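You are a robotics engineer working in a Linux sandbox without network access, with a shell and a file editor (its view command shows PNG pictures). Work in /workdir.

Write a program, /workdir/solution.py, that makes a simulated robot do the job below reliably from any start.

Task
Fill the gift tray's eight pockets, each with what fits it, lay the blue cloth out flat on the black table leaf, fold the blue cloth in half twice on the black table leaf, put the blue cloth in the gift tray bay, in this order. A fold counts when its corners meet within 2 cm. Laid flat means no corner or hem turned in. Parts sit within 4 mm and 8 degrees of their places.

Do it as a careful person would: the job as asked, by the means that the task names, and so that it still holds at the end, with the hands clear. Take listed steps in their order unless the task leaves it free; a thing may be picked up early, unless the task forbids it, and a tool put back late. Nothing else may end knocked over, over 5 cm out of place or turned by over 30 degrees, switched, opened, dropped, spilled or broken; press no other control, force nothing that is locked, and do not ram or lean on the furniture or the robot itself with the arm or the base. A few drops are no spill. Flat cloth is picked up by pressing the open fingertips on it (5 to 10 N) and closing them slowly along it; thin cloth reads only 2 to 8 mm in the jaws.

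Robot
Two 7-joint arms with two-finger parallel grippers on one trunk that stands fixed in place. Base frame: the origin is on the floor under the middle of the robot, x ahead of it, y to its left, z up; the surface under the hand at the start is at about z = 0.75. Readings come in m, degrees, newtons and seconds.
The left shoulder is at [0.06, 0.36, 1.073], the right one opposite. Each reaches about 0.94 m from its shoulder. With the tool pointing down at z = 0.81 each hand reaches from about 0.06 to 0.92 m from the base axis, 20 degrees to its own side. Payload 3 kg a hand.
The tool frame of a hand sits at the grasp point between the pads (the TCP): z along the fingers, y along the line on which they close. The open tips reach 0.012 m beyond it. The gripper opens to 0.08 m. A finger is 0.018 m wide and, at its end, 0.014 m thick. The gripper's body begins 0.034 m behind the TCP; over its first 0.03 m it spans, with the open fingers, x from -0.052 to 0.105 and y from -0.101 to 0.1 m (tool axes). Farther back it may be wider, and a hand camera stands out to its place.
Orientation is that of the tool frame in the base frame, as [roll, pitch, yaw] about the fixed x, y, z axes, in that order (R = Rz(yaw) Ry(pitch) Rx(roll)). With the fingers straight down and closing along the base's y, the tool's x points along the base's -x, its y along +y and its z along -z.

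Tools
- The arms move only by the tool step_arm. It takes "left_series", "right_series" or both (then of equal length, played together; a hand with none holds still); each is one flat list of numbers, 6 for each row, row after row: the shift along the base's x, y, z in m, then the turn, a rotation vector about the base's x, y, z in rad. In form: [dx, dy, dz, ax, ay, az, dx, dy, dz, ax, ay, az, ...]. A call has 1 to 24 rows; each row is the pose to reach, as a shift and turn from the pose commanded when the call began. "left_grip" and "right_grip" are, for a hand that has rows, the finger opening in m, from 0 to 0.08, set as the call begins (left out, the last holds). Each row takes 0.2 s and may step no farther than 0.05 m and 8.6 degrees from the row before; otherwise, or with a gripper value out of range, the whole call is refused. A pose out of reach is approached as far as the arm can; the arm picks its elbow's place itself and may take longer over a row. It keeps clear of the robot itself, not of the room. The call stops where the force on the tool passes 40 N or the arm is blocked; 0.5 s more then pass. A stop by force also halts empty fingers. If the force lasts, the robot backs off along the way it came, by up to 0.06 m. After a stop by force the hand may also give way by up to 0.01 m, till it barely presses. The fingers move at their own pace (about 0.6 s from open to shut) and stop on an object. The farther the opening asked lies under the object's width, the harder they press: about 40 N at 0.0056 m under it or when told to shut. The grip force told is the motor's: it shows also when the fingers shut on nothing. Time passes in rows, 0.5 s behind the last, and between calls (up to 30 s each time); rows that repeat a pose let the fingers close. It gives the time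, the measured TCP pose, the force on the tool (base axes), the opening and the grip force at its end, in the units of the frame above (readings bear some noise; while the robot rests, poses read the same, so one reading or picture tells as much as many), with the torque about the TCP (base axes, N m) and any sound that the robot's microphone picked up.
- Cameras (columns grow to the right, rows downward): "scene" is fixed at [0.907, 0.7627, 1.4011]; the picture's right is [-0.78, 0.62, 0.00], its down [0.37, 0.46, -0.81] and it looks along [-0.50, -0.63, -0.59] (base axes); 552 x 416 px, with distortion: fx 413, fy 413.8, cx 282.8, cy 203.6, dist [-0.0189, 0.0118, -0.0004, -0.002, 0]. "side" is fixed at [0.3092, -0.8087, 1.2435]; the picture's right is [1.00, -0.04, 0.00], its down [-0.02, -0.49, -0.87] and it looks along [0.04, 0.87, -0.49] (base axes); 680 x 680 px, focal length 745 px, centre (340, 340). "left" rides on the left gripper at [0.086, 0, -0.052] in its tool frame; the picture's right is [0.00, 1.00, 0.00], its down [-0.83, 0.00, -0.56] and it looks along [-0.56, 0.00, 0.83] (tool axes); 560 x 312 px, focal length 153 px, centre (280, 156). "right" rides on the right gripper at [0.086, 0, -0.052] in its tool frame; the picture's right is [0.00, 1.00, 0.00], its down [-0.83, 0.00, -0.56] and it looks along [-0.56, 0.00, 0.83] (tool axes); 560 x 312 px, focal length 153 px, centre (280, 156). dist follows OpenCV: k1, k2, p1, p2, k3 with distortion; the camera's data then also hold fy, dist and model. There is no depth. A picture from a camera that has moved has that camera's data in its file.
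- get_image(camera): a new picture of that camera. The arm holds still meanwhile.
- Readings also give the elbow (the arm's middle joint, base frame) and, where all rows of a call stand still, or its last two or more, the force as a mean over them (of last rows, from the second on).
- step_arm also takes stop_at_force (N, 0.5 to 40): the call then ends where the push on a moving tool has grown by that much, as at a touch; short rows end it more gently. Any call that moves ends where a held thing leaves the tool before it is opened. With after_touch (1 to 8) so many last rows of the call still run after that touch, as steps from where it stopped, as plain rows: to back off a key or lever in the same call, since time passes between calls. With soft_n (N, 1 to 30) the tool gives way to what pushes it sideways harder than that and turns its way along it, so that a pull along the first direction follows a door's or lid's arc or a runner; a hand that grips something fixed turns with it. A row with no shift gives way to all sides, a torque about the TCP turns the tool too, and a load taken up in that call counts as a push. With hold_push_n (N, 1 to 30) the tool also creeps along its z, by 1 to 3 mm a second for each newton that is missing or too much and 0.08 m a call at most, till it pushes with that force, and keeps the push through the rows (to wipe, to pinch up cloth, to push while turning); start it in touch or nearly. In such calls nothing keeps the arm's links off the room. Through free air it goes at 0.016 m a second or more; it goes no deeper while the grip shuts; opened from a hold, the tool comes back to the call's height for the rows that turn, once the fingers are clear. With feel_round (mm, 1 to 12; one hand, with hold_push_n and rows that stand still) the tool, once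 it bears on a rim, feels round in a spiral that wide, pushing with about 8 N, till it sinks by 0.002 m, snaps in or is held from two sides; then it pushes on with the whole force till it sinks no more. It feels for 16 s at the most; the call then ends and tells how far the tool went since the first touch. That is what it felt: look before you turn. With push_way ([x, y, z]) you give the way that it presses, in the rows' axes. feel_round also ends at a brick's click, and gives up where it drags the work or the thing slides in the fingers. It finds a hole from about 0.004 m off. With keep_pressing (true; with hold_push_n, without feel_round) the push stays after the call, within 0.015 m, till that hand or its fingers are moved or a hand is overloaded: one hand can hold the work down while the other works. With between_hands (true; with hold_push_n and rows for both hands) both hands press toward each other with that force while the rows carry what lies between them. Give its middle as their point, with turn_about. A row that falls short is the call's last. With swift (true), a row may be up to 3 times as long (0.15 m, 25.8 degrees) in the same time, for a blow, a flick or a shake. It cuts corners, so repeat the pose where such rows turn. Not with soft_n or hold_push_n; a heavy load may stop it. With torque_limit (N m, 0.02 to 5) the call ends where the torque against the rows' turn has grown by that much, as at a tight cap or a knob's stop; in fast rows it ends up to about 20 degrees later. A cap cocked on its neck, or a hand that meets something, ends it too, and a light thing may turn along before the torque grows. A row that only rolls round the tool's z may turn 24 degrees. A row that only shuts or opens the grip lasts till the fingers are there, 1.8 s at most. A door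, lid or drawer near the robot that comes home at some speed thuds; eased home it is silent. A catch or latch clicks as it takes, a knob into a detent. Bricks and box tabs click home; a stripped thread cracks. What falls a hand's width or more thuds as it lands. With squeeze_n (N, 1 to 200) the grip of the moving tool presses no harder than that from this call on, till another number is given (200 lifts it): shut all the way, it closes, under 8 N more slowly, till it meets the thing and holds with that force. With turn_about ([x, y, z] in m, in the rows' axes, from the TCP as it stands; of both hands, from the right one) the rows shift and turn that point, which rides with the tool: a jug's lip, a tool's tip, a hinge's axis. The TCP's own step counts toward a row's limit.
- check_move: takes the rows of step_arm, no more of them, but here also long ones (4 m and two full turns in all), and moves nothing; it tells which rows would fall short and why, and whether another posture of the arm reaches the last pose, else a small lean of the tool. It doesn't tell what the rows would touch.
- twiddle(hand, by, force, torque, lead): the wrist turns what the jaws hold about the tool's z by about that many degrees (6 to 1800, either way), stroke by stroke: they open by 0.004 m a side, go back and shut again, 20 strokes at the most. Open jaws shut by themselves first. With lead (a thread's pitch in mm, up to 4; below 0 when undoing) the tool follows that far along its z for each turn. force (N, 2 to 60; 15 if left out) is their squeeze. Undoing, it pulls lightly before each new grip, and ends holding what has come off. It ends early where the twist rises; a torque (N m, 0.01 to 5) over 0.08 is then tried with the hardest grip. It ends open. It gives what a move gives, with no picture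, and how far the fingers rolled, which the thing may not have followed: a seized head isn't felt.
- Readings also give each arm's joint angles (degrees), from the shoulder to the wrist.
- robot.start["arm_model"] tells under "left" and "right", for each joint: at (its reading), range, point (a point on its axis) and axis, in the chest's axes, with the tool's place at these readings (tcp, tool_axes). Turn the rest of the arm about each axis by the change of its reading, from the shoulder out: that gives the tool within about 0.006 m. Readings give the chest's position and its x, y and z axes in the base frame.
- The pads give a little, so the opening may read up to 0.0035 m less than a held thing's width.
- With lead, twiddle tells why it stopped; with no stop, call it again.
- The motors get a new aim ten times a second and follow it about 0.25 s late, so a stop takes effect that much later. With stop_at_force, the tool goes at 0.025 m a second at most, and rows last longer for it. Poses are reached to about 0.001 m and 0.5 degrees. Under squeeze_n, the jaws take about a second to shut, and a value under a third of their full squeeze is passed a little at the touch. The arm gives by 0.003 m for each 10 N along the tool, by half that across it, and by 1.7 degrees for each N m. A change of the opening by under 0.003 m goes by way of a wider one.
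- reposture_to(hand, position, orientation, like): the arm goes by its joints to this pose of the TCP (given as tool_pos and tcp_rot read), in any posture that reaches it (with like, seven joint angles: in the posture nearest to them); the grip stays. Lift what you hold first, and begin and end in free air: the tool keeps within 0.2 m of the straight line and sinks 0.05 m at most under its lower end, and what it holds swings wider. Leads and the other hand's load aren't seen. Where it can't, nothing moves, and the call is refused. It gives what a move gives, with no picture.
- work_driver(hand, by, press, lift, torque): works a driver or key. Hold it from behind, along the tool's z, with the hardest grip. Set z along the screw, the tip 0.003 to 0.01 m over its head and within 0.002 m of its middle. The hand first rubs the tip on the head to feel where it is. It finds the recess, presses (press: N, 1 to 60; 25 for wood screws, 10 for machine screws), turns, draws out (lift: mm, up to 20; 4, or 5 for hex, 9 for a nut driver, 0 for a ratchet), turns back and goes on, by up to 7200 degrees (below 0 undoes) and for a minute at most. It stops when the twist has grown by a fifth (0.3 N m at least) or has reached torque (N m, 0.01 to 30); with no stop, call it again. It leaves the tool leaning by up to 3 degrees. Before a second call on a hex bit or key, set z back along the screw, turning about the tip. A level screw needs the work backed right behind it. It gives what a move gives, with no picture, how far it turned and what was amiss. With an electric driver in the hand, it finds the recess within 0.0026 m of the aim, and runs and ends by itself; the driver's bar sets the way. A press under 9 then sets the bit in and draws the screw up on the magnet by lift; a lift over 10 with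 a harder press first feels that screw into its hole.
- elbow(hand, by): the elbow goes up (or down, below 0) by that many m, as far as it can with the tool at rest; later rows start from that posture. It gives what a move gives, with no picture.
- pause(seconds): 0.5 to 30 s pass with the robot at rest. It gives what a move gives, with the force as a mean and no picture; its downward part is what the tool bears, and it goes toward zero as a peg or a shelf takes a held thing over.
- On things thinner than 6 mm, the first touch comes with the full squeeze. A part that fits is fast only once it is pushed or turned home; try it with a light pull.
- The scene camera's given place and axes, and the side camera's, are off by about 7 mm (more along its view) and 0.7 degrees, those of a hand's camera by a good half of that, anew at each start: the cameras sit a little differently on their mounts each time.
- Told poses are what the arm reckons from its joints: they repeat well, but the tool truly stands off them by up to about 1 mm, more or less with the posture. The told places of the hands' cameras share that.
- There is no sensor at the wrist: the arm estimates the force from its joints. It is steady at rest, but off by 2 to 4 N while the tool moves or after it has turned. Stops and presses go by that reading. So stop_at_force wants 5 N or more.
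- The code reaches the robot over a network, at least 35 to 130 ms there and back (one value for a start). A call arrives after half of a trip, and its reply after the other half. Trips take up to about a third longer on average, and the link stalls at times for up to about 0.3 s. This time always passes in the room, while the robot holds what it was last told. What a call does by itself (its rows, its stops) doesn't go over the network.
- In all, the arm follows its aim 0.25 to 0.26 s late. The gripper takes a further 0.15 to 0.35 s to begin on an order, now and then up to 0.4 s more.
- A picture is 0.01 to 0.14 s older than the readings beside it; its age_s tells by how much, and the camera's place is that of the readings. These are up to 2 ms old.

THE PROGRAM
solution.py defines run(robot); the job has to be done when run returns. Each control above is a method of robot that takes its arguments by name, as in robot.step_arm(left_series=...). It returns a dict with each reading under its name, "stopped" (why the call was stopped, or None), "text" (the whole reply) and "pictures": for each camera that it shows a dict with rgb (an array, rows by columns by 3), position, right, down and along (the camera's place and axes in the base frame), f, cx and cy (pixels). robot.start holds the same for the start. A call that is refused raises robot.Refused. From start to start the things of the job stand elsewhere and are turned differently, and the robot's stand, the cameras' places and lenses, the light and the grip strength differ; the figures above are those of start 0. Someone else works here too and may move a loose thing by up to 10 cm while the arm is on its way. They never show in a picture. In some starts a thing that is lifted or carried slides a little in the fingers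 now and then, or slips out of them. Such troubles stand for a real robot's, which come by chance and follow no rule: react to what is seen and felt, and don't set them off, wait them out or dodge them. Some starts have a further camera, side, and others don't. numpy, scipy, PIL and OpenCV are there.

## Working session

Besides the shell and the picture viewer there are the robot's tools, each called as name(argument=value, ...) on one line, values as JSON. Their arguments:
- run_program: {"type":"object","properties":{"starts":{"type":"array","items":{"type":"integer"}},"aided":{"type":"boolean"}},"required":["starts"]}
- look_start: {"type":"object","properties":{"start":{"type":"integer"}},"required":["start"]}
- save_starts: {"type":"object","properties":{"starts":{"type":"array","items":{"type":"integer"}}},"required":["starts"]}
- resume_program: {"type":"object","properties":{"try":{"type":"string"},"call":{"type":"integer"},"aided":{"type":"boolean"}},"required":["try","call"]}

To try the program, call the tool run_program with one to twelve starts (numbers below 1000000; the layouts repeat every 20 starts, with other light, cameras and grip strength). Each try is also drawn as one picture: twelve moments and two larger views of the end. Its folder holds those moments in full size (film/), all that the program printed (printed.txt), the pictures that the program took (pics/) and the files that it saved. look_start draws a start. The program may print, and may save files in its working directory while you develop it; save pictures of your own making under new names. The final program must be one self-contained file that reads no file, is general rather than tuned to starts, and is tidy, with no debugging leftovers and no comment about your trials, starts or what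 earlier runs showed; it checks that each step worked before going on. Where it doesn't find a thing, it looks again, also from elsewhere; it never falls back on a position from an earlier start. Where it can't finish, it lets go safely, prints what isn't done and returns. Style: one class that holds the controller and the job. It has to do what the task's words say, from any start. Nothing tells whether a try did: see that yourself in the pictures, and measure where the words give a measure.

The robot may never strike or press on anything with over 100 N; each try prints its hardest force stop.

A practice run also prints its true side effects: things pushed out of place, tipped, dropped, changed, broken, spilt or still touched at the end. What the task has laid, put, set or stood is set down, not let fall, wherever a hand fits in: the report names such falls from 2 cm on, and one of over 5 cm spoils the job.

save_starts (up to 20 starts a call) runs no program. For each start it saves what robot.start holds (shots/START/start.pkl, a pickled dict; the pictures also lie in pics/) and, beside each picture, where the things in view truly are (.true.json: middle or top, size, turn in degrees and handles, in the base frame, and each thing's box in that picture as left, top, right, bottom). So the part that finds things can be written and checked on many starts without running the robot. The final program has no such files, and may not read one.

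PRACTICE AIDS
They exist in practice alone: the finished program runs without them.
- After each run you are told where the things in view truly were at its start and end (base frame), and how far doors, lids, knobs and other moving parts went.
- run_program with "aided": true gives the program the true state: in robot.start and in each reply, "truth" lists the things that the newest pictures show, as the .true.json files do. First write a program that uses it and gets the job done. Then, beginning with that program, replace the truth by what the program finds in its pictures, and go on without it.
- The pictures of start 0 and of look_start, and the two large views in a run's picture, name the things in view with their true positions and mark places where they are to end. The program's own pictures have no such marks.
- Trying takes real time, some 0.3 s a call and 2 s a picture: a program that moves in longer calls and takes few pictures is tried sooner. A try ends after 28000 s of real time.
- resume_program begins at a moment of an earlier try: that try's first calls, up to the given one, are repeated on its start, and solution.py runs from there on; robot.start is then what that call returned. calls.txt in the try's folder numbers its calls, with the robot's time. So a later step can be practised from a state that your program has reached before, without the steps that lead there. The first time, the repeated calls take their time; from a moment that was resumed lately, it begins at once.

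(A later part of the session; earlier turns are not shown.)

```bash
cd /workdir && cat src/h_cloth.py
```

```text
    # ------------------------------------------------------------------ holding the cloth

    def level(self, hands, z, **options):
        return self.move({hand: [self.at_height(self.pose[hand], z)] for hand in hands}, **options)

    def stay(self, hands, **options):
        return self.move({hand: [self.pose[hand]] for hand in hands}, **options)

    def press(self, poses, opening, push):
        """Sets the fingertips on the cloth at these poses and presses them down."""
        if not self.travel({hand: self.at_height(pose, TOUCH + 0.05) for hand, pose in poses.items()}, grip=opening):
            return False
        self.level(poses, TOUCH + 0.006, step=0.005, stop_at_force=10)
        for _ in range(3):
            self.stay(poses, rest=3, hold_push_n=push)
            if all(abs(self.reading[hand + "_force"][2] - push) < 3 for hand in poses):
                break
        return all(np.linalg.norm((self.pose[hand] - pose)[:3]) < 0.02 for hand, pose in poses.items())

    def pinch(self, poses, opening=0.04, thickness=ONE_PLY):
        """Pinches the cloth up at these poses. If a hand has less than that in its jaws, all let go again."""
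        if self.press(poses, opening, 7):
            self.stay(poses, rest=1, hold_push_n=7, grip=0, squeeze_n=7.5)
            self.stay(poses, rest=1, hold_push_n=4, grip=0, squeeze_n=30)
            if self.has_cloth(poses, thickness):
                return True
            self.smooth_out(poses, opening)
        self.level(poses, TRAVEL, step=0.02)
        return False

    def has_cloth(self, hands, thickness=ONE_PLY):
        return all(thickness < self.gap(hand) < 0.014 for hand in hands)

    def let_go(self, hands):
        """Eases the fingers apart, and opens them wider once their tips are off the cloth."""
        self.stay(hands, grip=0.016)
        self.move({hand: [self.pose[hand] + HOVER / 4] for hand in hands}, grip=0.045, rest=2)
        self.level(hands, TRAVEL, step=0.02)
        return True

    def press_crease(self, hold):
        """Lets go of a crease, tips it over ahead with the finger behind it, and presses it flat."""
        self.stay(hold.hands, grip=0.02)
        start, ahead = hold.station, self.heading(hold.station[3] - 90)
        self.carry(hold, *(np.r_[start[:2] + far * ahead, TOUCH + z, start[3]] for far, z in ((0.02, 0.013), (0.03, 0.006))), step=0.008)
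        self.stay(hold.hands, rest=3, hold_push_n=7)
        self.level(hold.hands, TRAVEL, step=0.02)
        return True

    def smooth_out(self, hands, opening=0.042, draw=0.0):
        """Lets go by opening the fingers while they press, which undoes the pleat, and draws the cloth ahead."""
        self.stay(hands, rest=2, hold_push_n=5)
        self.stay(hands, rest=1, hold_push_n=5, grip=opening)
        if draw:
            self.move({hand: [self.pose[hand] + [draw, 0, 0, 0, 0]] for hand in hands}, step=0.006, hold_push_n=5)
        self.level(hands, TRAVEL, step=0.02)
        return True

    def abreast(self, hold, station):
        """The poses of the holding hands, back to back about a station (x, y, z, bearing from right to left)."""
        bearing = station[3]
        return {hand: np.r_[station[:2] + SIDE[hand] * hold.span / 2 * self.heading(bearing), station[2],
                            (bearing - 180, hold.lean) if hand == "left" else (bearing, 0)] for hand in hold.hands}

    def carry(self, hold, *stations, step=0.02, **options):
        """Takes the hands through these stations. Tells whether they got there with the cloth."""
        way = []
        for station in stations:
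            turns = int(abs(station[3] - hold.station[3]) / 7) + 2
            way += [self.abreast(hold, at) for at in np.linspace(hold.station, station, turns)[1:]]
            hold.station = np.array(station)
        return (self.move({hand: [poses[hand] for poses in way] for hand in hold.hands}, step=step, **options)
                and self.has_cloth(hold.hands))

    def lift(self, hold):
        x, y, z, bearing = hold.station
        return self.carry(hold, (x, y, max(z, TOUCH + hold.hang - 0.02), bearing), step=0.015)

    def slope(self, hold, end, bearing):
        """The stations of a landing that begins gently, so that the hanging cloth comes to trail behind the hands."""
        steps = ((0.22, hold.hang + 0.035), (0.21, hold.hang + 0.012), (0.13, hold.hang - 0.01), (0.09, hold.hang - 0.03),
                 (0.03, SKIM), (0, hold.low))
        return [np.r_[end - back * self.heading(bearing - 90), TOUCH + z, bearing] for back, z in steps]

    def swing_down(self, hold, *slopes):
        """Lifts the cloth and lands it along the first of these slopes that the arms can follow at ease."""
        stations = min(slopes, key=lambda slope: round(max(self.strain(hand, pose) for station in slope
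                                                           for hand, pose in self.abreast(hold, station).items()), 1))
        self.lift(hold)
        self.carry(hold, self.at_height(hold.station, stations[0][2] + 0.03), stations[0] + [0, 0, 0.03, 0], rest=4)
        return self.has_cloth(hold.hands) and self.carry(hold, *stations)

    def draw_on(self, hold, end):
        """Lowers the hanging cloth in front of the leaf and draws it on over the edge, which irons it."""
        edge, shoulder, skim = self.leaf[0] - LEAF[0] / 2, self.shoulder("left"), TOUCH + SKIM
        x = edge - np.clip((edge - STAND) / 4, 0.02, 0.035)
        y = min(end[1], shoulder[1] - 0.11 + hold.lean / 500 - np.sqrt(max(0, 0.27 ** 2 - (x - shoulder[0]) ** 2)))
        z = skim + 0.05 * (x < STAND + 0.05)
        return (self.lift(hold) and self.carry(hold, (x, y, TOUCH + hold.hang + 0.03, 90), rest=2)
                and self.carry(hold, (x, y, z, 90), (edge, y, z, 90), (edge + 0.045, (y + end[1]) / 2, skim, 90),
                               (end[0] - 0.05, end[1], skim, 90), (*end, TOUCH + hold.low, 90)))

    def put_back(self):
        """Sets the cloth down on the leaf if a hand still holds it."""
        hands = [hand for hand in HANDS if self.has_cloth([hand])]
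        if not hands:
            return
        self.level(HANDS, TABLE + 0.37, step=0.03)
        back = self.spot[0] - np.mean([self.pose[hand][0] for hand in hands])
        self.move({hand: [self.pose[hand] + [back, 0, 0, 0, 0]] for hand in HANDS}, step=0.03)
        hand = hands[-1]
        self.stay(set(HANDS) - {hand}, grip=0.04)
        self.make_room(hand)
        way = [np.r_[self.spot + [0, 0.07 + y * SIDE[hand]], z, -45 * SIDE[hand], 0]
               for y, z in ((-0.17, TABLE + 0.37), (-0.17, TABLE + 0.33), (0.15, TOUCH + SKIM), (0.18, TOUCH + 0.006))]
        if self.go(hand, *way, step=0.025) or self.pose[hand][0] > self.leaf[0] - 0.1:
            self.go(hand, self.at_height(self.pose[hand], TOUCH + 0.006), stop_at_force=10)
            self.smooth_out([hand])

    # ------------------------------------------------------------------ laying the cloth flat

    def choose_hem(self, cloth, ironed):
        """The two tips that most likely end one hem, for the left and the right hand. A side that is ironed lies best."""
        choices = []
        for right, left in permutations(cloth.tips, 2):
            length = (left.index - right.index) % len(cloth.outline) * 0.001
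            chord = left.place - right.place
            span = chord + CORNER_INSET * (self.heading(left.inward) - self.heading(right.inward))
            cost = min(right.doubt, 4) + min(left.doubt, 4) + self.chance.uniform(0, 0.8)
            cost += np.interp(length, (0.26, 0.3, 0.5), (0, 2.5, 6))
            cost += np.interp(np.linalg.norm(chord), (0.27, 0.31), (0, 6))
            cost += np.interp(np.linalg.norm(span), (0.08, 0.11, 0.125, 0.17), (12, 8, 1.5, 0))
            cost -= sum(8 * ((left.place + right.place) / 2 - cloth.middle) @ self.heading(side) for side in ironed[:1])
            choices.append((cost, left, right))
        return min(choices, key=lambda choice: choice[0])[1:]

    def slide(self, cloth, *way):
        """Presses on the cloth and takes it along a way of (place of its middle, turn). Returns its shape afterward."""
        depth = ndimage.distance_transform_edt(cloth.mask) - 500 * np.linalg.norm(cloth.spots - cloth.middle, axis=2)
        pivot = cloth.spots.reshape(-1, 2)[depth.argmax()]
        hand = "left" if pivot[1] > 0.12 and self.strain("left", np.r_[pivot, TRAVEL, -45, 0]) < 0.3 else "right"
        turn = way[-1][1]
        yaw = self.wrap(-turn, self.bearing(self.spot - self.shoulder(hand)[:2]) - 45 * SIDE[hand] - turn / 2, 180)
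        self.make_room(hand)
        if self.press({hand: np.r_[pivot, TOUCH, yaw, 0]}, np.clip(cloth.size[0] - 0.09, 0.03, 0.08), 6):
            self.go(hand, *(np.r_[self.to_base(np.r_[place, self.pose[hand][2], to, 0], np.r_[pivot - cloth.middle, 0]), yaw + to, 0]
                            for place, to in way), step=0.01, hold_push_n=7)
        self.level([hand], TRAVEL, step=0.02)
        self.cloth_at = self.pose[hand][:2]
        return self.see_cloth()

    def arrange(self, cloth, tips):
        """Turns and slides the cloth till the two tips lie abreast on the far side of the work spot. Returns them, or None."""
        goal = self.spot + [CLOTH / 2 - 0.025, 0]
        for _ in range(4):
            left, right = (tip.place for tip in tips)
            turn, middle = self.wrap(90 - self.bearing(left - right)), (left + right) / 2
            if abs(turn) < 25 and np.linalg.norm(middle - goal) < 0.08 and max(left[0], right[0]) < goal[0] + 0.035:
                return tips
            turned = self.axes(np.r_[0, 0, 0, turn, 0])[:2, :2]
            way = [(self.spot + CLEAR, 0), (self.spot + CLEAR, turn)] if abs(turn) > 25 else []
            before, cloth = cloth, self.slide(cloth, *way, (goal - turned @ (middle - cloth.middle), turn))
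            tips = [self.find_tip(cloth, cloth.middle + turned @ (tip.place - before.middle), tip.inward + turn) for tip in tips]
        return None

    def iron(self, cloth):
        """Slides the near side of the cloth out over the leaf's edge and back, which draws it flat."""
        turn = self.wrap(-cloth.yaw, 0, 90)
        out = np.array([self.leaf[0] - LEAF[0] / 2 + 0.035, self.spot[1]])
        return self.slide(cloth, (self.spot, turn), (out, turn), (out, turn), (out, turn), (self.spot + [0.01, 0], turn))

    def take_hem(self, cloth, tips, opening):
        """Pinches both tips, deeper and wider each time that a hand stays empty. Returns the hold, or None."""
        for more in (0, 0.005, 0.012):
            tips = self.arrange(cloth, tips)
            if not tips:
                break
            left, right = (tip.place + (CORNER_INSET + more) * self.heading(tip.inward) for tip in tips)
            station = np.r_[(left + right) / 2, TOUCH, min(self.bearing(left - right), 110)]
            hold = Record(hands=HANDS, span=max(np.linalg.norm(left - right), 0.135), lean=0, hang=CLOTH, low=SKIM, station=station)
            if self.take_crease(hold, opening + more / 2, ONE_PLY):
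                return hold
            cloth = self.see_cloth()
            tips = [self.find_tip(cloth, tip.place, tip.inward) for tip in tips]
        return None

    def drape(self, cloth, tips, opening):
        """Lifts the cloth by two tips, draws it taut between them and lays it out on the work spot.
        Opposite corners, which stay slack, are no use."""
        hold = self.take_hem(cloth, tips, opening)
        if not (hold and self.lift(hold) and self.carry(hold, np.r_[self.spot, hold.station[2] + 0.04, 90])):
            return False
        hold.span = CLOTH
        slack = self.carry(hold, hold.station, step=0.004, stop_at_force=6)
        if slack and max(tip.doubt for tip in tips) < 3:
            return False
        hold.span = self.pose["left"][1] - self.pose["right"][1] - 0.008
        end, self.cloth_at = self.spot + [0.085, 0], self.spot
        return (self.draw_on(hold, end) and self.carry(hold, np.r_[end, TOUCH + 0.002, 90], step=0.006)
                and self.smooth_out(HANDS, draw=0.02))

    def worst_side(self, cloth, ironed):
        """The way that the side of a nearly flat cloth faces where the most is missing, sparing those ironed already."""
        gaps = cloth.spots[~cloth.mask & (self.outside(cloth.spots, cloth.centre, cloth.size, cloth.yaw) < 0)] - cloth.centre
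        missing = {}
        for side, size in zip(cloth.yaw + np.arange(0, 360, 90), np.tile(cloth.size, 2)):
            area = (gaps @ self.heading(side) > size / 2 - 0.04).sum() * 1e-6 + max(0, CLOTH + 0.003 - size) * CLOTH / 2
            missing[side] = area / 4 ** sum(abs(self.wrap(side - done)) < 45 for done in ironed)
        return max(missing, key=missing.get)

    def lay_flat(self):
        """Drapes the cloth by one hem after another, then irons what is still turned in. Returns its shape.
        Cloth that stays doubled is pinched narrowly, which takes the top ply alone."""
        cloth, ironed, stalled = self.see_cloth(), [], 0
        for _ in range(ROUNDS):
            if self.is_flat(cloth):
                return cloth
            if len(ironed) < 4 and self.is_spread(cloth):
                turn = self.wrap(180 - self.worst_side(cloth, ironed))
                if abs(turn) > 45:
                    cloth = self.slide(cloth, (self.spot + CLEAR, 0), (self.spot + CLEAR, turn))
                ironed = [side + turn for side in ironed] + [180]
                if self.is_spread(cloth):
                    cloth = self.iron(cloth)
            else:
                area = cloth.area
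                if not self.drape(cloth, self.choose_hem(cloth, ironed), 0.028 if stalled % 3 else 0.04):
                    self.put_back()
                cloth, ironed = self.see_cloth(), [180]
                stalled = stalled + 1 if cloth.area < min(1.1 * area, 0.6 * CLOTH ** 2) else 0
        raise RuntimeError("the cloth does not lie flat")

    # ------------------------------------------------------------------ folding and packing the cloth

    def take_crease(self, hold, opening, thickness):
        """Pinches a pleat up at the hold's station; the hands line up apart before they close in."""
        above = self.at_height(hold.station, TRAVEL)
        if len(hold.hands) > 1 and hold.span < 0.18:
            self.travel(self.abreast(Record(**{**vars(hold), "span": 0.24}), above), grip=opening)
            self.move({hand: [pose] for hand, pose in self.abreast(hold, above).items()}, step=0.015)
        return self.pinch(self.abreast(hold, hold.station), opening, thickness)

    def fold_once(self, cloth):
        """Lifts the flat cloth by its middle line and lays it down doubled, aslant for the next fold."""
        corners = np.array([self.find_tip(cloth, place, self.bearing(cloth.middle - place)).place for place in self.corners(cloth, 0)])
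        bearing = self.bearing((-1, 1, 1, -1) @ corners)
        hold = Record(hands=HANDS, span=CLOTH - 0.045, lean=0, hang=0.11, low=0.012, station=np.r_[corners.mean(0), TOUCH, bearing])
        slopes = [self.slope(hold, self.spot + [0.03, y], 135) for y in (0.08, 0.06, 0.04, 0.02)]
        return self.take_crease(hold, 0.033, ONE_PLY) and self.swing_down(hold, *slopes) and self.press_crease(hold)

    def fold_again(self, strip):
        """Lifts both plies of the strip by its middle and lays it down doubled, with the new crease ahead."""
        corners = self.corners(strip, -45)
        bearing = self.bearing(corners[0] - corners[3]) + 90
        middle = corners[::3].mean(0) + 0.06 * self.heading(bearing)
        hold = Record(hands=HANDS, span=0.102, lean=-16, hang=0.1, low=0.008, station=np.r_[middle, TOUCH, bearing])
        done = self.take_crease(hold, 0.062, TWO_PLIES) and self.land(hold) and self.let_go(HANDS)
        if not any(self.has_cloth([hand]) for hand in HANDS):
            hold.span = 0.24
            self.carry(hold, self.at_height(hold.station, TRAVEL))
        return done

    def land(self, hold):
        end = np.array([max(self.spot[0] + 0.06, STAND + 0.27), self.spot[1] - 0.05])
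        if self.leaf[0] - LEAF[0] / 2 > STAND + 0.07:
            return self.draw_on(hold, end)
        return self.swing_down(hold, self.slope(hold, end, 90))

    def fold(self):
        """Lays the cloth flat and folds it twice, afresh if a fold comes out crooked. Returns its shape."""
        for _ in range(5):
            cloth = self.lay_flat()
            for step, was, wanted in ((self.fold_once, self.is_flat, self.is_strip), (self.fold_again, self.is_strip, self.is_square)):
                for _ in range(3):
                    if was(cloth):
                        if not step(cloth):
                            self.put_back()
                        cloth = self.see_cloth()
                if not wanted(cloth):
                    break
            else:
                return cloth
        raise RuntimeError("the folds came out crooked")

    def take_folded(self, cloth, push):
        """Grips the folded cloth by its last crease, which lies ahead. One finger sweeps in over the leaf while the one
        on the cloth pushes it ahead by no more than that, so that the plies keep their places. Returns the hold, or None."""
        right, left = self.corners(cloth, 0)[:2]
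        bearing = self.bearing(left - right)
        ahead = self.heading(bearing - 90)
        root = (left + right) / 2 - (0.033 - push / 2) * ahead
        if self.press({"right": np.r_[root + (0.025 - push) * ahead, TOUCH, bearing, 0]}, 0.05, 7):
            for share in (0.8, 0.6, 0.4, 0.2, 0):
                self.go("right", np.r_[root + share * (0.025 - push) * ahead, self.pose["right"][2:]],
                        hold_push_n=7, grip=share * 0.05, squeeze_n=200)
            self.stay(["right"], rest=1, hold_push_n=4, grip=0)
            if self.has_cloth(["right"], TWO_PLIES):
                return Record(hands=["right"], span=0, lean=0, station=np.r_[root, TOUCH, bearing])
        self.let_go(["right"])
        return None

    def tow(self, hold):
        """Draws the folded cloth along the leaf and over the rim into the bay. It never hangs, so no ply drops out."""
        way = self.wrap(self.tray[3], -90, 90)
        middle = self.to_base(self.tray, (0, BAY_Y, 0))[:2]
        rim = ((self.tray_corners() - middle) @ self.heading(way)).min()
        steps = ((rim - 0.08, 0.015), (rim - 0.025, 0.055), (-0.04, 0.06), (0.043, TRAY_FLOOR + 0.005))
        return self.carry(hold, hold.station + [0, 0, 0.008, 0],
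                          *(np.r_[middle + far * self.heading(way), TOUCH + z, way + 90] for far, z in steps), step=0.012)

    def tray_corners(self):
        return self.to_base(self.tray, self.box(*np.outer(TRAY / 2, (-1, 1)), (0,)))[:, :2]

    def choose_spot(self):
        """The spot on the leaf for the work on the cloth: before the robot, and clear of the tray."""
        self.spot = self.cloth_at = np.array([self.leaf[0] - 0.02, max(0, self.tray_corners()[:, 1].max() + CLOTH / 2 + 0.04)])

    def see_bay(self):
        """Looks down on the tray. Returns spots round the bay, in the tray's frame, and how bright blue they are."""
        self.make_room("right")
        for _ in range(3):
            self.travel({"right": self.lookout("right", self.to_base(self.tray, (0, BAY_Y / 2, 0)), 0.24)}, grip=0.08, rest=1)
            view = self.look("right")
            pose = self.spot_tray(view, self.tray)
            if pose is not None and self.fit_tray([view], pose, reaches=(2,))[1] > 0.5:
                self.tray = pose
                own = self.grid((0, BAY_Y), BAY + 0.16, 0.002)
                spots = self.to_base(pose, np.dstack([own, np.zeros(own.shape[:2])]))[..., :2]
                blue = view.rgb[..., 1] * (self.likeness(view, CLOTH_COLOUR) + self.likeness(view, TRAY_COLOUR) > 0.5)
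                return own, self.chart(view, blue, spots, TABLE + TRAY_FLOOR + 0.004)
            self.find_tray()
        raise RuntimeError("the gift tray's bay was not found")

    def pack_cloth(self):
        """Folds the cloth and lays it in the bay, sliding it in if it lies over the rim."""
        self.choose_spot()
        own, shades = self.see_bay()
        beyond = self.outside(own, np.array([0, BAY_Y]), BAY)
        bare, cloth = np.median(shades[beyond < -0.01]), None
        for push in (0, 0.005, 0.01, 0.014, 0.014):
            if cloth is None or not self.is_square(cloth):
                cloth = self.fold()
            hold = self.take_folded(cloth, push)
            if hold and self.tow(hold):
                self.let_go(hold.hands)
            self.put_back()
            for _ in range(3):
                covered = ndimage.binary_opening(self.see_bay()[1] > 1.3 * bare, iterations=2)
                inside = own[covered & (beyond < 0.004)]
                if len(inside) * 0.002 ** 2 < CLOTH ** 2 / 10:
                    break
                if len(inside) > 0.98 * covered.sum():
                    return
                start, end = (self.hand_pose("right", np.r_[self.to_base(self.tray, np.r_[spot, 0])[:2], TOUCH + TRAY_FLOOR], 45)
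                              for spot in (inside.mean(0), inside.mean(0) + [0, BAY_Y] - own[covered].mean(0)))
                if self.press({"right": start}, 0.02, 5):
                    self.go("right", end, step=0.005, hold_push_n=5)
                self.level(["right"], TRAVEL)
            cloth = self.see_cloth()
        raise RuntimeError("the cloth could not be laid in the bay")
```

```bash
cd /workdir && cat src/a_head.py src/b_geom.py src/c_move.py src/g_cloth_see.py src/z_run.py
```

```text
"""Packs the gift tray: eight parts into their pockets, then the cloth, folded twice, into the bay.

A hand's pose is (x, y, z, yaw, lean) in m and degrees. At yaw 0 and lean 0 the fingers point
down, close along y, and the hand's camera is on the robot's side; lean turns the hand about the
line on which the fingers close. A thing's pose is (x, y, z of its foot, yaw, pitch).
"""
from contextlib import suppress
from itertools import permutations, product
from types import SimpleNamespace as Record

import cv2
import numpy as np
from scipy import ndimage
from scipy.optimize import least_squares
from scipy.spatial.transform import Rotation

HANDS = ("left", "right")
SIDE = {"left": 1, "right": -1}
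OTHER = {"left": "right", "right": "left"}
TABLE = 0.75
TIP = 0.012                   # the fingertips reach this far beyond the TCP
TRAVEL = TABLE + 0.1          # TCP height at which a held part clears all that lies on the leaf
HOVER = np.array([0, 0, 0.04, 0, 0])
GRIP_DEPTH = 0.008            # how far the fingertips reach down a part's sides
LEANS = (0, 8, -8, 16, -16, 24)
LEAF = np.array([0.32, 1.28])
CLOTH = 0.25                  # the side of the square cloth
CORNER_INSET = 0.039          # from a corner of the cloth to its pinch
TOUCH = TABLE + TIP + 0.002   # TCP height at which the fingertips touch flat cloth
SKIM = 0.02                   # room under the fingertips for cloth that is drawn along
ONE_PLY, TWO_PLIES = 0.0007, 0.0022    # the least that a pleat of cloth reads in the jaws
CLEAR = np.array([0.02, 0.04])         # from the work spot to where the cloth has room to turn
ROUNDS = 30                   # drapes and ironings before the cloth is given up
STAND = 0.17                  # x of the front of the robot's stand

# The tray in its own frame: the bay lies toward +y, the foam insert toward -y.
TRAY = np.array([0.186, 0.284])
TRAY_FLOOR, FOAM_TOP, TRAY_RIM = 0.0036, 0.013, 0.016
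FOAM_X, FOAM_Y = 0.09, (-0.139, -0.021)
BAY, BAY_Y = np.array([0.176, 0.158]), 0.0585

# The parts in packing order, which keeps the fingers clear of those already packed.
# body: the coloured block or pot that is gripped; edge: its rounding; nose: what stands out from its +x end;
# turns: in how many ways it fits its pocket (0: round); jaws: the hand's yaws in the tray's frame
# that leave room for the fingers; colour: ranges of hue, saturation, and brightness over the leaf's.
PARTS = {
    "mini driver": Record(body=(0.050, 0.016, 0.016), edge=0.0025, nose=(0.034, 0.003), turns=2,
                          pocket=(-0.042, -0.037), jaws=(0,), colour=((-10, 11), (0.38, 1), (1.2, 2.2))),
    "lens brush": Record(body=(0.046, 0.020, 0.018), edge=0.003, nose=(0.022, 0.015), turns=2,
                         pocket=(0.051, -0.037), jaws=(0,), colour=((40, 66), (0.35, 1), (1.8, 2.8))),
    "hook box": Record(body=(0.040, 0.028, 0.018), edge=0.0002, nose=None, turns=2,
                       pocket=(-0.064, -0.116), jaws=(0, 90), colour=((-60, -5), (0.08, 0.45), (1.6, 3))),
    "wax cube": Record(body=(0.024, 0.024, 0.022), edge=0.0015, nose=None, turns=4,
                       pocket=(-0.018, -0.116), jaws=(0,), colour=((88, 138), (0.25, 1), (1.1, 2))),
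    "screw vial": Record(body=(0.022, 0.022, 0.026), edge=0.001, nose=None, turns=0,
                         pocket=(0.068, -0.121), jaws=(0, 90), colour=((0, 360), (0, 0.2), (1.7, 2.4))),
    "pad pot": Record(body=(0.031, 0.031, 0.020), edge=0.001, nose=None, turns=0,
                      pocket=(0.024, -0.115), jaws=(0,), colour=((20, 39), (0.35, 1), (2.3, 3.3))),
    "gel pot": Record(body=(0.040, 0.040, 0.022), edge=0.001, nose=None, turns=0,
                      pocket=(0.062, -0.079), jaws=(90,), colour=((243, 298), (0.15, 1), (1.3, 2.2))),
    "cleaner bottle": Record(body=(0.066, 0.026, 0.026), edge=0.003, nose=(0.030, 0.02), turns=2,
                             pocket=(-0.036, -0.075), jaws=(0,), colour=((148, 184), (0.22, 1), (1.3, 2.2))),
}
CLOTH_COLOUR = ((190, 226), (0.16, 0.8), (1.2, 2))
TRAY_COLOUR = ((195, 230), (0.2, 1), (0.6, 1))
FOAM_COLOUR = ((0, 360), (0, 0.28), (1.9, 2.8))


class GiftTrayPacker:
    """Drives both arms, reads the hands' cameras and does the job."""

    def __init__(self, robot):
        self.robot = robot
        self.reading = robot.pause(seconds=0.5)
        self.ordered = {hand: self.measured(hand) for hand in HANDS}
        self.pose = {hand: np.r_[self.ordered[hand][0], 0, 0] for hand in HANDS}
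        self.mount = {hand: np.zeros(6) for hand in HANDS}
        self.leaf = None
        self.tray = None
        self.spot = None
        self.cloth_at = None
        self.chance = np.random.default_rng(0)
        self.seen = {}
        self.failed = {name: [] for name in PARTS}
        self.moved = []
        self.packed = set()

    # ------------------------------------------------------------------ geometry

    @staticmethod
    def wrap(angle, about=0.0, period=360.0):
        return (angle - about + period / 2) % period - period / 2 + about

    @staticmethod
    def heading(yaw):
        return np.array([np.cos(np.radians(yaw)), np.sin(np.radians(yaw))])

    @staticmethod
    def bearing(vector):
        return np.degrees(np.arctan2(vector[1], vector[0]))

    @staticmethod
    def axes(pose):
        """The rotation matrix of a thing's pose."""
        (cy, cp), (sy, sp) = np.cos(np.radians(pose[3:5])), np.sin(np.radians(pose[3:5]))
        return np.array([[cy * cp, -sy, cy * sp], [sy * cp, cy, sy * sp], [-sp, 0, cp]])

    def tool_turn(self, pose):
        return Rotation.from_matrix(self.axes(pose) * [-1, 1, -1])

    def to_base(self, pose, points):
        return np.asarray(points) @ self.axes(pose).T + pose[:3]

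    def to_own(self, pose, points):
        return (np.asarray(points) - pose[:3]) @ self.axes(pose)

    @staticmethod
    def at_height(pose, z):
        return np.r_[pose[:2], z, pose[3:]]

    @staticmethod
    def box(xs, ys, zs):
        return np.array(list(product(xs, ys, zs)))

    @staticmethod
    def shoulder(hand):
        return np.array([0.06, 0.36 * SIDE[hand], 1.073])

    def hand_pose(self, hand, point, yaw, lean=0.0):
        """The pose with its yaw brought into the range of the wrist."""
        outward = self.bearing(np.asarray(point[:2]) - self.shoulder(hand)[:2])
        return np.r_[point, self.wrap(yaw, outward - 45 * SIDE[hand]), lean]

    def strain(self, hand, pose):
        """0 where the arm is at ease, growing toward 1 at the end of its reach or wrist turn, or beside the other arm."""
        way = pose[:3] - self.shoulder(hand)
        own = way @ self.axes(pose)
        wrist = np.hypot(np.hypot(*own[:2]) - 0.088, own[2] + 0.207)
        twist = abs(pose[3] - self.bearing(way) + 45 * SIDE[hand])
        room = np.linalg.norm((self.to_base(pose, (0, 0, 0.207)) - self.shoulder(OTHER[hand]))[:2])
        return max(0, (0.235 - wrist) / 0.045, (wrist - 0.66) / 0.035, (twist + abs(pose[4]) - 140) / 22, (0.27 - room) / 0.04)

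    # ------------------------------------------------------------------ motion

    def measured(self, hand):
        return (np.array(self.reading[hand + "_tool_pos"]),
                Rotation.from_euler("xyz", self.reading[hand + "_tcp_rot"], degrees=True))

    def gap(self, hand):
        return self.reading[hand + "_finger_gap"]

    def empty(self, hand):
        return self.gap(hand) < 0.008

    def move(self, ways, step=0.045, grip=None, rest=0, **options):
        """Takes each hand through its list of poses, all together. Tells whether they arrived."""
        for _ in range(12):
            rows = {hand: [self.pose[hand]] for hand in ways}
            for goals in zip(*ways.values()):
                spans = [goal - rows[hand][-1] for hand, goal in zip(ways, goals)]
                count = max(max(np.linalg.norm(s[:3]) / step, np.linalg.norm(s[3:]) / 7, 1) for s in spans)
                for hand, goal in zip(ways, goals):
                    rows[hand] += list(np.linspace(rows[hand][-1], goal, int(np.ceil(count - 1e-6)) + 1)[1:])
            rows, rest = {hand: poses[1:] + poses[-1:] * rest for hand, poses in rows.items()}, 0
            if not self.send({hand: poses[:24] for hand, poses in rows.items()}, grip, options):
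                return False
            ways = {hand: poses[24:] for hand, poses in rows.items()}
            if not any(ways.values()):
                misses = np.array([self.pose[hand] - poses[-1] for hand, poses in rows.items()])
                return bool((np.abs(misses) < (0.006, 0.006, 0.1 if "hold_push_n" in options else 0.006, 4, 4)).all())
        return False

    def send(self, rows, grip, options):
        """One call of step_arm; keeps track of the pose that the robot counts the next rows from."""
        call, ends = dict(options), {}
        for hand, poses in rows.items():
            place, turn = self.ordered[hand]
            shifts = [np.r_[p[:3] - place, (self.tool_turn(p) * turn.inv()).as_rotvec()] for p in poses]
            call[hand + "_series"] = np.ravel(shifts).tolist()
            ends[hand] = np.array(poses[-1])
            if grip is not None:
                call[hand + "_grip"] = float(grip)
        self.reading = self.robot.step_arm(**call)
        stopped = bool(self.reading["stopped"])
        for hand, end in ends.items():
            place, turn = self.measured(hand)
            if (self.tool_turn(end) * turn.inv()).magnitude() > 0.025:
                yaw, lean, _ = Rotation.from_matrix(turn.as_matrix() * [-1, 1, -1]).as_euler("ZYX", degrees=True)
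                end[3:] = self.wrap(yaw, end[3]), lean
            if stopped or "hold_push_n" in options or np.linalg.norm(place - end[:3]) > 0.003:
                end[:3] = place
            self.pose[hand], self.ordered[hand] = end, (end[:3].copy(), self.tool_turn(end))
        return not stopped

    def go(self, hand, *poses, **options):
        return self.move({hand: poses or [self.pose[hand]]}, **options)

    def travel(self, goals, **options):
        """Up, across around the shoulder, and down to each hand's goal."""
        ways = {}
        for hand, goal in goals.items():
            start, end = (self.at_height(p, max(p[2], TRAVEL)) for p in (self.pose[hand], goal))
            middle = (start + end) / 2
            if np.linalg.norm(end[:2] - start[:2]) > 0.15:
                middle[:2] = self.in_reach(hand, middle[:2])
            ways[hand] = [start, middle, end, goal]
        return self.move(ways, **options)

    def lower(self, hand, goal, **options):
        """Goes down to the goal; an arm that is cramped near its shoulder swings its elbow aside for it."""
        if self.go(hand, goal, **options):
            return True
        if self.reading["stopped"]:
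            return False
        self.reading = self.robot.elbow(hand=hand, by=-0.08)
        return self.go(hand, goal, **options)

    def settle(self, hand, goal):
        """Goes to the pose and takes out what error the joints tell."""
        if not self.lower(hand, goal, step=0.015, rest=1):
            return False
        for _ in range(3):
            place, turn = self.measured(hand)
            error = np.r_[goal[:2] - place[:2], 0, (self.tool_turn(goal) * turn.inv()).as_rotvec(degrees=True)[2], 0]
            if np.linalg.norm(error[:2]) < 0.0004 and abs(error[3]) < 0.25:
                break
            self.go(hand, self.pose[hand] + 0.6 * np.clip(error, -1, 1), step=0.015)
        return True

    def in_reach(self, hand, spot):
        way = spot - self.shoulder(hand)[:2]
        return spot + way * (np.clip(np.linalg.norm(way), 0.32, 0.74) / np.linalg.norm(way) - 1)

    def lookout(self, hand, spot, height, yaw=0.0):
        """A pose from which the camera sees the spot on the table from about that height."""
        point = self.in_reach(hand, np.asarray(spot[:2]) + 0.063 * self.heading(yaw))
        return self.hand_pose(hand, np.r_[point, TABLE + height - 0.078], yaw, 20)

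    def straighten(self, hand):
        """Brings the elbow back over the arm if it has drifted aside."""
        joints, pose = self.reading[hand + "_joint angles"], self.pose[hand]
        if abs(joints[2]) > 25:
            outward = self.bearing(pose[:3] - self.shoulder(hand))
            like = [-SIDE[hand] * outward, 0, 0, joints[3], 0, joints[5], SIDE[hand] * (pose[3] - outward)]
            with suppress(self.robot.Refused):
                self.reading = self.robot.reposture_to(hand=hand, position=pose[:3].tolist(), like=[float(a) for a in like],
                                                       orientation=self.tool_turn(pose).as_euler("xyz", degrees=True).tolist())

    def park(self, hand):
        """Puts the hand aside, with its elbow up."""
        goal = np.array([0.38, 0.58 * SIDE[hand], TABLE + 0.28, 0, 0])
        if np.abs(self.pose[hand] - goal).max() > 0.01 and self.travel({hand: goal}):
            self.straighten(hand)

    def make_room(self, hand):
        self.park(OTHER[hand])

    # ------------------------------------------------------------------ seeing the cloth

    def cloth_mask(self, view, spots, z=TABLE + 0.002):
        """The spots that the cloth covers on the leaf, as the view shows it."""
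        blue = self.chart(view, view.rgb[..., 2] - view.rgb[..., 0], spots, z)
        sure = self.chart(view, self.likeness(view, CLOTH_COLOUR), spots, z) > 0.5
        tray = self.to_base(self.tray, self.box(*np.outer(TRAY / 2 + 0.002, (-1, 1)), (0, TRAY_RIM)))
        free = self.chart(view, self.shade(view, [tray]), spots, z) < 0.5
        sure &= free & (self.outside(spots, self.leaf, LEAF) < 0)
        if not sure.any():
            return sure
        blobs, count = ndimage.label(ndimage.binary_opening(free & (blue > 0.45 * np.median(blue[sure])), iterations=2))
        largest = np.bincount(blobs[sure], minlength=count + 2)[1:].argmax() + 1
        return ndimage.binary_fill_holes(blobs == largest)

    def trace(self, mask, spots):
        """The shape in a map of 1 mm cells: its area, middle, outline (anticlockwise) and tips, and the rectangle
        round it: centre, size (the shorter side first) and yaw (of the shorter side)."""
        contour = max(cv2.findContours(mask.astype(np.uint8), cv2.RETR_EXTERNAL, cv2.CHAIN_APPROX_NONE)[0], key=len)
        ring = ndimage.gaussian_filter1d(spots[contour[:, 0, 1], contour[:, 0, 0]], 1, axis=0, mode="wrap")
        outline = self.along(ring, 0.001)[0]
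        centre, size, yaw = cv2.minAreaRect((outline * 1000).astype(np.float32))
        return Record(mask=mask, spots=spots, area=mask.sum() * 1e-6, middle=spots[mask].mean(0), outline=outline,
                      tips=self.tips(outline), centre=np.array(centre) / 1000, size=np.sort(size) / 1000,
                      yaw=yaw + 90 * (size[0] > size[1]))

    def tips(self, outline):
        """The points of an outline that may be corners, each with how blunt and crooked it is."""
        ahead, behind = np.roll(outline, -14, 0) - outline, np.roll(outline, 14, 0) - outline
        angles = (self.bearing(behind.T) - self.bearing(ahead.T)) % 360
        tips = []
        for index in np.flatnonzero((angles < 135) & (angles == ndimage.minimum_filter1d(angles, 29, mode="wrap"))):
            arms = [outline.take(index + way * np.arange(5, 27), 0, mode="wrap") for way in (1, -1)]
            lines = [np.polyfit(np.arange(len(arm)), arm, 1) for arm in arms]
            ways = [slope / np.linalg.norm(slope) for slope, _ in lines]
            angle = (self.bearing(ways[1]) - self.bearing(ways[0])) % 360
            if 25 < angle < 135:
                place = lines[0][1] + ways[0] * np.linalg.solve(np.c_[ways[0], -ways[1]], lines[1][1] - lines[0][1])[0]
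                blunt = np.linalg.norm(outline - place, axis=1).min()
                crooked = sum(np.std(arm @ [-way[1], way[0]]) for arm, way in zip(arms, ways))
                inward = self.bearing(ways[0] + ways[1])
                radius = blunt / (1 / np.sin(np.radians(angle / 2)) - 1)
                faults = (angle - 92) / 10, (78 - angle) / 20, (radius - 0.007) / 0.003, (crooked - 0.0005) / 0.0004
                tips.append(Record(index=index, place=place + max(0, blunt - 0.002) * self.heading(inward), angle=angle,
                                   inward=inward, doubt=np.maximum(faults, 0).sum()))
        for outward in (-120, -60, 60, 120):
            index = (outline @ self.heading(outward)).argmax()
            if all(np.linalg.norm(tip.place - outline[index]) > 0.03 for tip in tips):
                tips.append(Record(index=index, place=outline[index], angle=135, inward=outward + 180, doubt=6))
        return tips

    def corners(self, cloth, ahead):
        """Where the sides of a nearly rectangular cloth meet: ahead right, ahead left, behind left, behind right."""
        lines = []
        for side in self.wrap(cloth.yaw, ahead, 90) + np.arange(-90, 270, 90):
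            out, along = self.heading(side), self.heading(side + 90)
            across, depth = (cloth.outline - cloth.centre) @ along, (cloth.outline - cloth.centre) @ out
            own = (depth > depth.max() - 0.025) & (np.abs(across) < across.max() - 0.018)
            slope, level = np.polyfit(across[own], depth[own], 1)
            lines.append(np.r_[out - slope * along, level])
        meetings = np.stack([lines, np.roll(lines, -1, 0)], 1)
        return cloth.centre + np.linalg.solve(meetings[..., :2], meetings[..., 2:])[..., 0]

    def find_tip(self, cloth, place, inward):
        """The tip of the cloth that is most like one expected at that place."""
        return min(cloth.tips, key=lambda tip: (np.linalg.norm(tip.place - place) / 0.015 + min(tip.doubt, 4) / 2
                                                + abs(self.wrap(tip.inward - inward)) / 30))

    @staticmethod
    def fills(cloth, least, most, share):
        """Whether the cloth's shape is a rectangle of a size between these two."""
        return bool((cloth.size > least).all() and (cloth.size < most).all() and cloth.area > share * cloth.size.prod())

    @staticmethod
    def is_spread(cloth):
        return cloth.area > 0.78 * CLOTH ** 2 and cloth.size[1] < CLOTH + 0.025

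    def is_flat(self, cloth):
        corners = [tip for tip in cloth.tips if tip.doubt < 3 and np.linalg.norm(tip.place - cloth.centre) > 0.66 * CLOTH]
        return len(corners) == 4 and cloth.area > 0.94 * CLOTH ** 2 and self.fills(cloth, CLOTH - 0.009, CLOTH + 0.016, 0.92)

    def is_strip(self, cloth):
        return self.fills(cloth, (CLOTH / 2 - 0.01, CLOTH - 0.01), (CLOTH / 2 + 0.01, CLOTH + 0.014), 0.9)

    def is_square(self, cloth):
        return self.fills(cloth, CLOTH / 2 - 0.012, CLOTH / 2 + 0.014, 0.87)

    def see_cloth(self):
        """Looks down on the cloth, searching the leaf for it if need be, and returns its shape."""
        self.make_room("right")
        places = [self.cloth_at] + [self.leaf + [0, y] for y in (0, 0.3, -0.3)]
        for _ in range(7):
            if not places:
                break
            place = places.pop(0)
            self.travel({"right": self.lookout("right", place, 0.32)}, grip=0.08, rest=1)
            self.straighten("right")
            spots = self.grid((self.leaf[0], place[1]), (0.5, 0.8), 0.001)
            mask = self.cloth_mask(self.look("right"), spots)
            if mask.sum() > 4000:
                cloth = self.trace(mask, spots)
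                self.cloth_at = cloth.middle
                if np.linalg.norm(cloth.middle - place) < 0.06:
                    return cloth
                places.insert(0, cloth.middle)
        raise RuntimeError("the blue cloth was not found")

    # ------------------------------------------------------------------ the job

    def stand_clear(self):
        """Sets down whatever is still held and takes the hands aside."""
        self.put_back()
        for hand in HANDS:
            if self.reading[hand + "_finger_force"] > 5 and not self.empty(hand):
                self.level([hand], TOUCH, step=0.01, stop_at_force=8)
                self.go(hand, grip=self.gap(hand) + 0.01)
            self.park(hand)

    def run(self):
        steps = [("filling the pockets", (self.find_leaf_and_tray, self.calibrate_right, self.fill_pockets)),
                 ("laying the cloth flat, folding it and putting it in the bay", (self.pack_cloth,)),
                 ("the last look at the pockets", (self.fill_pockets,))]
        try:
            while steps:
                for action in steps[0][1]:
                    action()
                print("Done:", steps.pop(0)[0])
        except (RuntimeError, self.robot.Refused) as trouble:
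            print(f"Not done: {'; '.join(name for name, _ in steps)} ({trouble})")
        with suppress(self.robot.Refused):
            self.stand_clear()


def run(robot):
    GiftTrayPacker(robot).run()
```

```bash
cd /workdir && cat devlog.py solution.py notes.py sol_full.py fs.py; cat tmp/queue.txt; python3 notes.py 2 200
```

```text
import pickle, time, numpy as np, functools, traceback
import core
from core import *
np.set_printoptions(precision=4,suppress=True,linewidth=200)
LOG=None
def log(*a):
    global LOG
    LOG=LOG or open('log.txt','w'); print(*a,file=LOG,flush=True)
def short(x):
    if isinstance(x,Record): return f'v{x.n}' if hasattr(x,'rgb') else 'cloth' if hasattr(x,'outline') else '{'+', '.join(f'{k}={short(v)}' for k,v in vars(x).items())+'}'
    if isinstance(x,np.ndarray): return str(np.round(x,4).tolist()) if x.size<13 else f'arr{x.shape}'
    if isinstance(x,(list,tuple)): return '('+', '.join(map(short,x[:8]))+')'
    if isinstance(x,dict): return '{'+', '.join(f'{k}:{short(v)}' for k,v in x.items())+'}'
    if isinstance(x,(float,np.floating)): return f'{x:.4g}'
    return str(x)
class Spy:
    def __init__(s,r): s.r=r; s.n=0; s.calls=0; s.last={}; s.T={t['name']:t for t in r.start.get('truth',[])}; s.g=None; s.Refused=r.Refused; s.start=r.start
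    def __getattr__(s,k):
        f=getattr(s.r,k)
        def call(**a):
            r=f(**a); s.calls+=1
            if k=='get_image':
                s.T.update({t['name']:t for t in r.get('truth',[])})
                pickle.dump({**r,'last':s.last,'state':s.g and {k:v for k,v in vars(s.g).items() if k in('mount','leaf','tray','packed','pose','spot')}},open(f'p{s.n:03d}.pkl','wb')); s.n+=1
            elif 'left_tool_pos' in r:
                s.last={k:v for k,v in r.items() if k not in('truth','text','pictures')}
                hs=[h for h in HANDS if h+'_series' in a or a.get('hand')==h]
                log('      .',s.calls,r['clock'],*[f"{h[0]} {r[h+'_tool_pos']} F{r[h+'_force']} g{r[h+'_finger_gap']}" for h in hs],{k:v for k,v in a.items() if 'series' not in k} or '',('STOP '+str(r['stopped'])) if r['stopped'] else '',' '.join(l for l in r['text'].split('\n') if 'short' in l or 'reach' in l)[:300],{k:v for k,v in r.items() if not k.startswith(('left','right','chest')) and k not in('text','truth','pictures','clock','stopped')} or '')
            return r
        return call
QUIET='wrap heading bearing axes tool_turn to_base to_own at_height box shoulder hand_pose strain measured gap move send go travel settle in_reach lookout park make_room look camera project shade likeness bare grid chart outside contrast body nose solids along part_outline tray_outline find_edges fit near_bottle seat holding_pose grip_strain clutter grips seats carried run unit'.split()
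def make(robot,quiet=()):
    spy=Spy(robot); g=GiftTrayPacker(spy); spy.g=g; g.depth=0
    look=g.look
    def lk(h): v=look(h); v.n=spy.n-1; return v
    g.look=lk
    def wrapf(k,f):
        def w(*a,**kw):
            g.depth+=1
            try: r=f(*a,**kw)
            finally: g.depth-=1
            if not(k=='spot_part' and r[1]<0.3): log(' '*g.depth+k,short(a),'->',short(r),f'@{spy.calls}')
            return r
        return w
    for k in dir(GiftTrayPacker):
        if k[0]!='_' and k.islower() and k not in QUIET and k not in quiet: setattr(g,k,wrapf(k,getattr(g,k)))
    return g
def resume(robot,run,**k):
    import glob
    g=make(robot,quiet=CQ); f=sorted(glob.glob(f'/workdir/runs/{run}*/p[0-9]*.pkl'))[-1]; d=pickle.load(open(f,'rb')); st=d['state']
    for key in('mount','leaf','tray'): setattr(g,key,st[key])
    g.packed=set(PARTS); g.cloth_at=g.leaf.copy()
    for h in HANDS:
        p,R=g.measured(h); y,l,_=Rotation.from_matrix(R.as_matrix()*[-1,1,-1]).as_euler('ZYX',degrees=True); g.pose[h]=g.hand_pose(h,p,y,l)
    return watch(g)
CQ='stay level tips trace cloth_mask has_cloth abreast fills corner_pose lift slope is_spread'.split()
def watch(g):
    see=g.see_cloth
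    def sc(label=''):
        c=see(); t=g.robot.T.get('blue cloth')
        if t:
            q=np.array(t['own_corners']); c.Q=q[:,:2]; I=lambda a:str((np.array(a)*1e3).round().astype(int).tolist()).replace(' ','')
            kind='FLAT' if GiftTrayPacker.is_flat(g,c) else 'STRIP' if GiftTrayPacker.is_strip(g,c) else 'SQUARE' if GiftTrayPacker.is_square(g,c) else '?'
            D=np.linalg.norm(q[:,None]-q,axis=2); sides=D[range(4),[1,2,3,0]]
            if D.max()<.05: o=q-q.mean(0); x=['s',I(o[:,0]),'t',I(o[:,1]),'z',I(q[:,2]-.75),'MAX',I(D.max())]
            elif np.sort(sides)[1]<.03 and c.size[1]>.22:
                y=g.wrap(c.yaw,45,180); o=g.to_own(np.r_[c.centre,.75,y,0],q); x=['s',I(o[:,0]),'t',I(o[:,1]),'z',I(o[:,2])]
            else: x=[I(sides),*[f"{np.linalg.norm(c.Q-p.place,axis=1).argmin() if np.linalg.norm(c.Q-p.place,axis=1).min()<.012 else '-'}:{p.doubt:.1f}" for p in c.tips if p.doubt<5]]
            log('see' if getattr(g,'quiet_see',0) else 'SEE',g.robot.n-1,label+kind,f'@{g.robot.calls}',t['lies_open'],round(c.area/.0625,2),I(c.size),round(c.area/c.size.prod(),2),f"z{(t['top_z']-.75)*1e3:.0f}",*x)
        return c
    g.see_cloth=sc
    ch=g.choose_hem
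    def choose(c,last):
        l,r=ch(c,last); N=lambda p:np.linalg.norm(c.Q-p.place,axis=1).argmin() if np.linalg.norm(c.Q-p.place,axis=1).min()<.012 else '-'
        if hasattr(c,'Q'): log('NOTE hem',N(l),N(r))
        return l,r
    g.choose_hem=choose
    th=g.take_hem
    def take(*a):
        g.quiet_see=True; h=th(*a); g.quiet_see=False
        if h: log('NOTE held',round(h.span,3),[g.gap(x) for x in HANDS],f'@{g.robot.calls}')
        return h
    g.take_hem=take
    ir=g.iron
    def iron(c):
        log('NOTE iron'); return ir(c)
    g.iron=iron
    for k in 'fold_once fold_again take_folded'.split():
        def w(*a,f=getattr(g,k),k=k,**kw): log('NOTE',k); return f(*a,**kw)
        setattr(g,k,w)
    for k in 'pinch take_hem carry find_tip'.split():
        def w(*a,f=getattr(g,k),k=k,**kw):
            r=f(*a,**kw)
            if not r and not(k=='carry' and (a[0].span==.24 or 'stop_at_force' in kw or kw.get('step')==.008)): log('NOTE no',k,f'@{g.robot.calls}',[g.gap(h) for h in HANDS],(g.reading['stopped'] or g.reading['text'].replace('\n',' '))[:120] if k=='carry' else '')
            return r
        setattr(g,k,w)
    return g

def probe(g,label,cams=('right',)):
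    for cam in cams: g.look(cam)
    t=g.robot.T['blue cloth']; q=np.array(t['own_corners']); hs=[h for h in HANDS if g.gap(h)<.015] or ['right']
    m=np.mean([g.measured(h)[0] for h in hs],0); o=g.to_own(np.r_[m[:2],TABLE,g.pose['right'][3]-90,0],q)*1e3
    log('NOTE',label,g.robot.n-1,f'@{g.robot.calls}',[round(g.gap(h)*1e4) for h in hs],*[str(a).replace(' ','') for a in o.T.round().astype(int).tolist()],round((m[2]-TOUCH)*1e3))
def instrument(g):
    tc,lg=g.take_crease,g.let_go
    def take(h,op,th):
        r=tc(h,op,th)
        if r and h.hang<.2: probe(g,'pinched',h.hands)
        return r
    def let(hs): probe(g,'landed'); return lg(hs)
    pc=g.press_crease
    def pcr(h): probe(g,'landed'); return pc(h)
    g.press_crease=pcr
    g.take_crease,g.let_go=take,let
    tf,sb=g.take_folded,g.see_bay
    def tfo(*c):
        h=tf(*c)
        if h: probe(g,'regrip')
        return h
    def sba():
        r=sb(); t=g.robot.T['blue cloth']; q=np.array(t['own_corners']); D=np.linalg.norm(q[:,None]-q,axis=2).max()
        log('NOTE bay',g.robot.n-1,f'@{g.robot.calls}',((g.to_own(g.tray,t['centre'])-[0,BAY_Y,0])*1e3).round(),'MAX',round(D*1e3),'top',round(t['top_z']*1e3-750),np.percentile(r[1][60:100,60:100],50).round(2)); return r
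    g.take_folded,g.see_bay=tfo,sba
    return g
import sys; sys.path.insert(0,'/workdir')
from exp3 import *
def run(robot):
    line=pop(); log('NOTE',line); run,code=line.split(' ',1); g=begin(robot,run)
    try: exec(code,{**globals(),'g':g})
    except Exception: log('NOTE',traceback.format_exc().replace('\n',' ')[-400:]); print('EXC')
import sys,glob,re
for d in sorted(glob.glob('runs/*'))[-int(sys.argv[1]):]:
    print('==',d[5:])
    for l in open(d+'/log.txt'):
        if l.startswith(('SEE','NOTE')): print('  '+re.sub(r'\b0\.','.',re.sub(r'^(NOTE|SEE) ','',l.strip()))[:int(sys.argv[2]) if len(sys.argv)>2 else 150])
import sys; sys.path.insert(0,'/workdir')
from devlog import *
def run(robot):
    t=time.time(); g=instrument(watch(make(robot,CQ))); core.ROUNDS=11
    lf=g.lay_flat; n=[0]
    def once():
        n[0]+=1
        if n[0]>1 and g.see_cloth().area<.04: raise RuntimeError('refold')
        return lf()
    g.lay_flat=once
    try: g.run()
    except Exception: log(traceback.format_exc()); print('EXC')
    print(len(g.packed),round(time.time()-t),g.robot.calls)
import sys,glob,re
# fold summary
for d in sorted(glob.glob(f'runs/{sys.argv[1]}*')):
    L=[l.strip() for l in open(d+'/log.txt') if l.startswith(('SEE','NOTE'))]
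    k=next((i for i,l in enumerate(L) if 'fold_once' in l),len(L))
    pre=''.join('D' if 'NOTE hem' in l else 'i' if 'iron' in l else '' for l in L[:k]); print('==',d[5:],pre)
    out=[]
    for l in L[max(k-1,0):]:
        if re.match('NOTE (fold_|take_folded|held)',l): continue
        l=re.sub(r'^(NOTE|SEE) ','',l); l=re.sub(r' [0-3-]:\d\.\d','',l); out.append('  '+re.sub(r'\b0\.','.',l)[:120])
    print('\n'.join(out[:int(sys.argv[2]) if len(sys.argv)>2 else 16]))

== 082_start93
  063_start93 c=fold2(g,op=.06); c=nudge2(g,c,more=-.004); c=nudge2(g,c,more=0); ship(g,c,.01)
  0 STRIP @4 .51 .5 [127,252] .97 z14 s [-60,-62,-62,-59] t [127,119,-124,-120] z [1,1,1,1]
  gaps [.0034, .0032]
  pinched 1 @14 [28, 28] [-106,-94,96,93] [-53,-58,-61,-57] [1,1,1,1] 1
  hang 2 @17 [28, 28] [-6,-13,13,9] [-52,-63,-66,-60] [38,56,55,53] 148
  landed 3 @21 [29, 29] [-108,-100,-93,-92] [-51,-55,-60,-57] [1,3,3,3] 9
  5 SQUARE @31 .27 .27 [131,131] .96 z14 s [-10,-3,6,6] t [5,1,-4,-1] z [1,3,2,3] MAX 18
  nudge .006 -.004 14
  8 SQUARE @42 .27 .26 [130,131] .97 z14 s [-11,-3,7,6] t [4,1,-4,-1] z [1,3,3,3] MAX 20
  nudge .006 0 15
  11 SQUARE @51 .27 .27 [130,132] .96 z14 s [-12,-1,6,7] t [3,1,-3,0] z [1,3,2,3] MAX 19
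  take_folded
  regrip 12 @61 [36] [-100,-91,-82,-82] [-60,-60,-68,-65] [1,3,2,3] 1
  towed True 13 @64 [26] [-114,-100,-103,-99] [-40,-34,-52,-50] [5,8,7,7] 7
  bay 14 @69 [-41,-42,-53,-51] [72,60,60,57] [5,8,7,7] MAX 19 top 22
== 083_start93
  063_start93 c=fold2(g,op=.062,how=pinch3)
  0 STRIP @4 .51 .5 [127,252] .97 z14 s [-60,-62,-62,-59] t [127,119,-124,-120] z [1,1,1,1]
  gaps [.0029]
  gaps [.006]
  pinched 2 @21 [28, 60] [-94,-80,91,89] [-58,-61,-60,-57] [1,1,1,1] 1
  hang 3 @24 [28, 61] [-3,-4,7,4] [-64,-66,-64,-60] [52,68,55,55] 148
  landed 4 @28 [28, 60] [-95,-83,-95,-95] [-64,-67,-61,-56] [3,3,2,3] 6
  6 SQUARE @38 .27 .26 [128,132] .96 z15 s [-3,8,-3,-3] t [-2,-5,2,6] z [3,3,2,3] MAX 16
```

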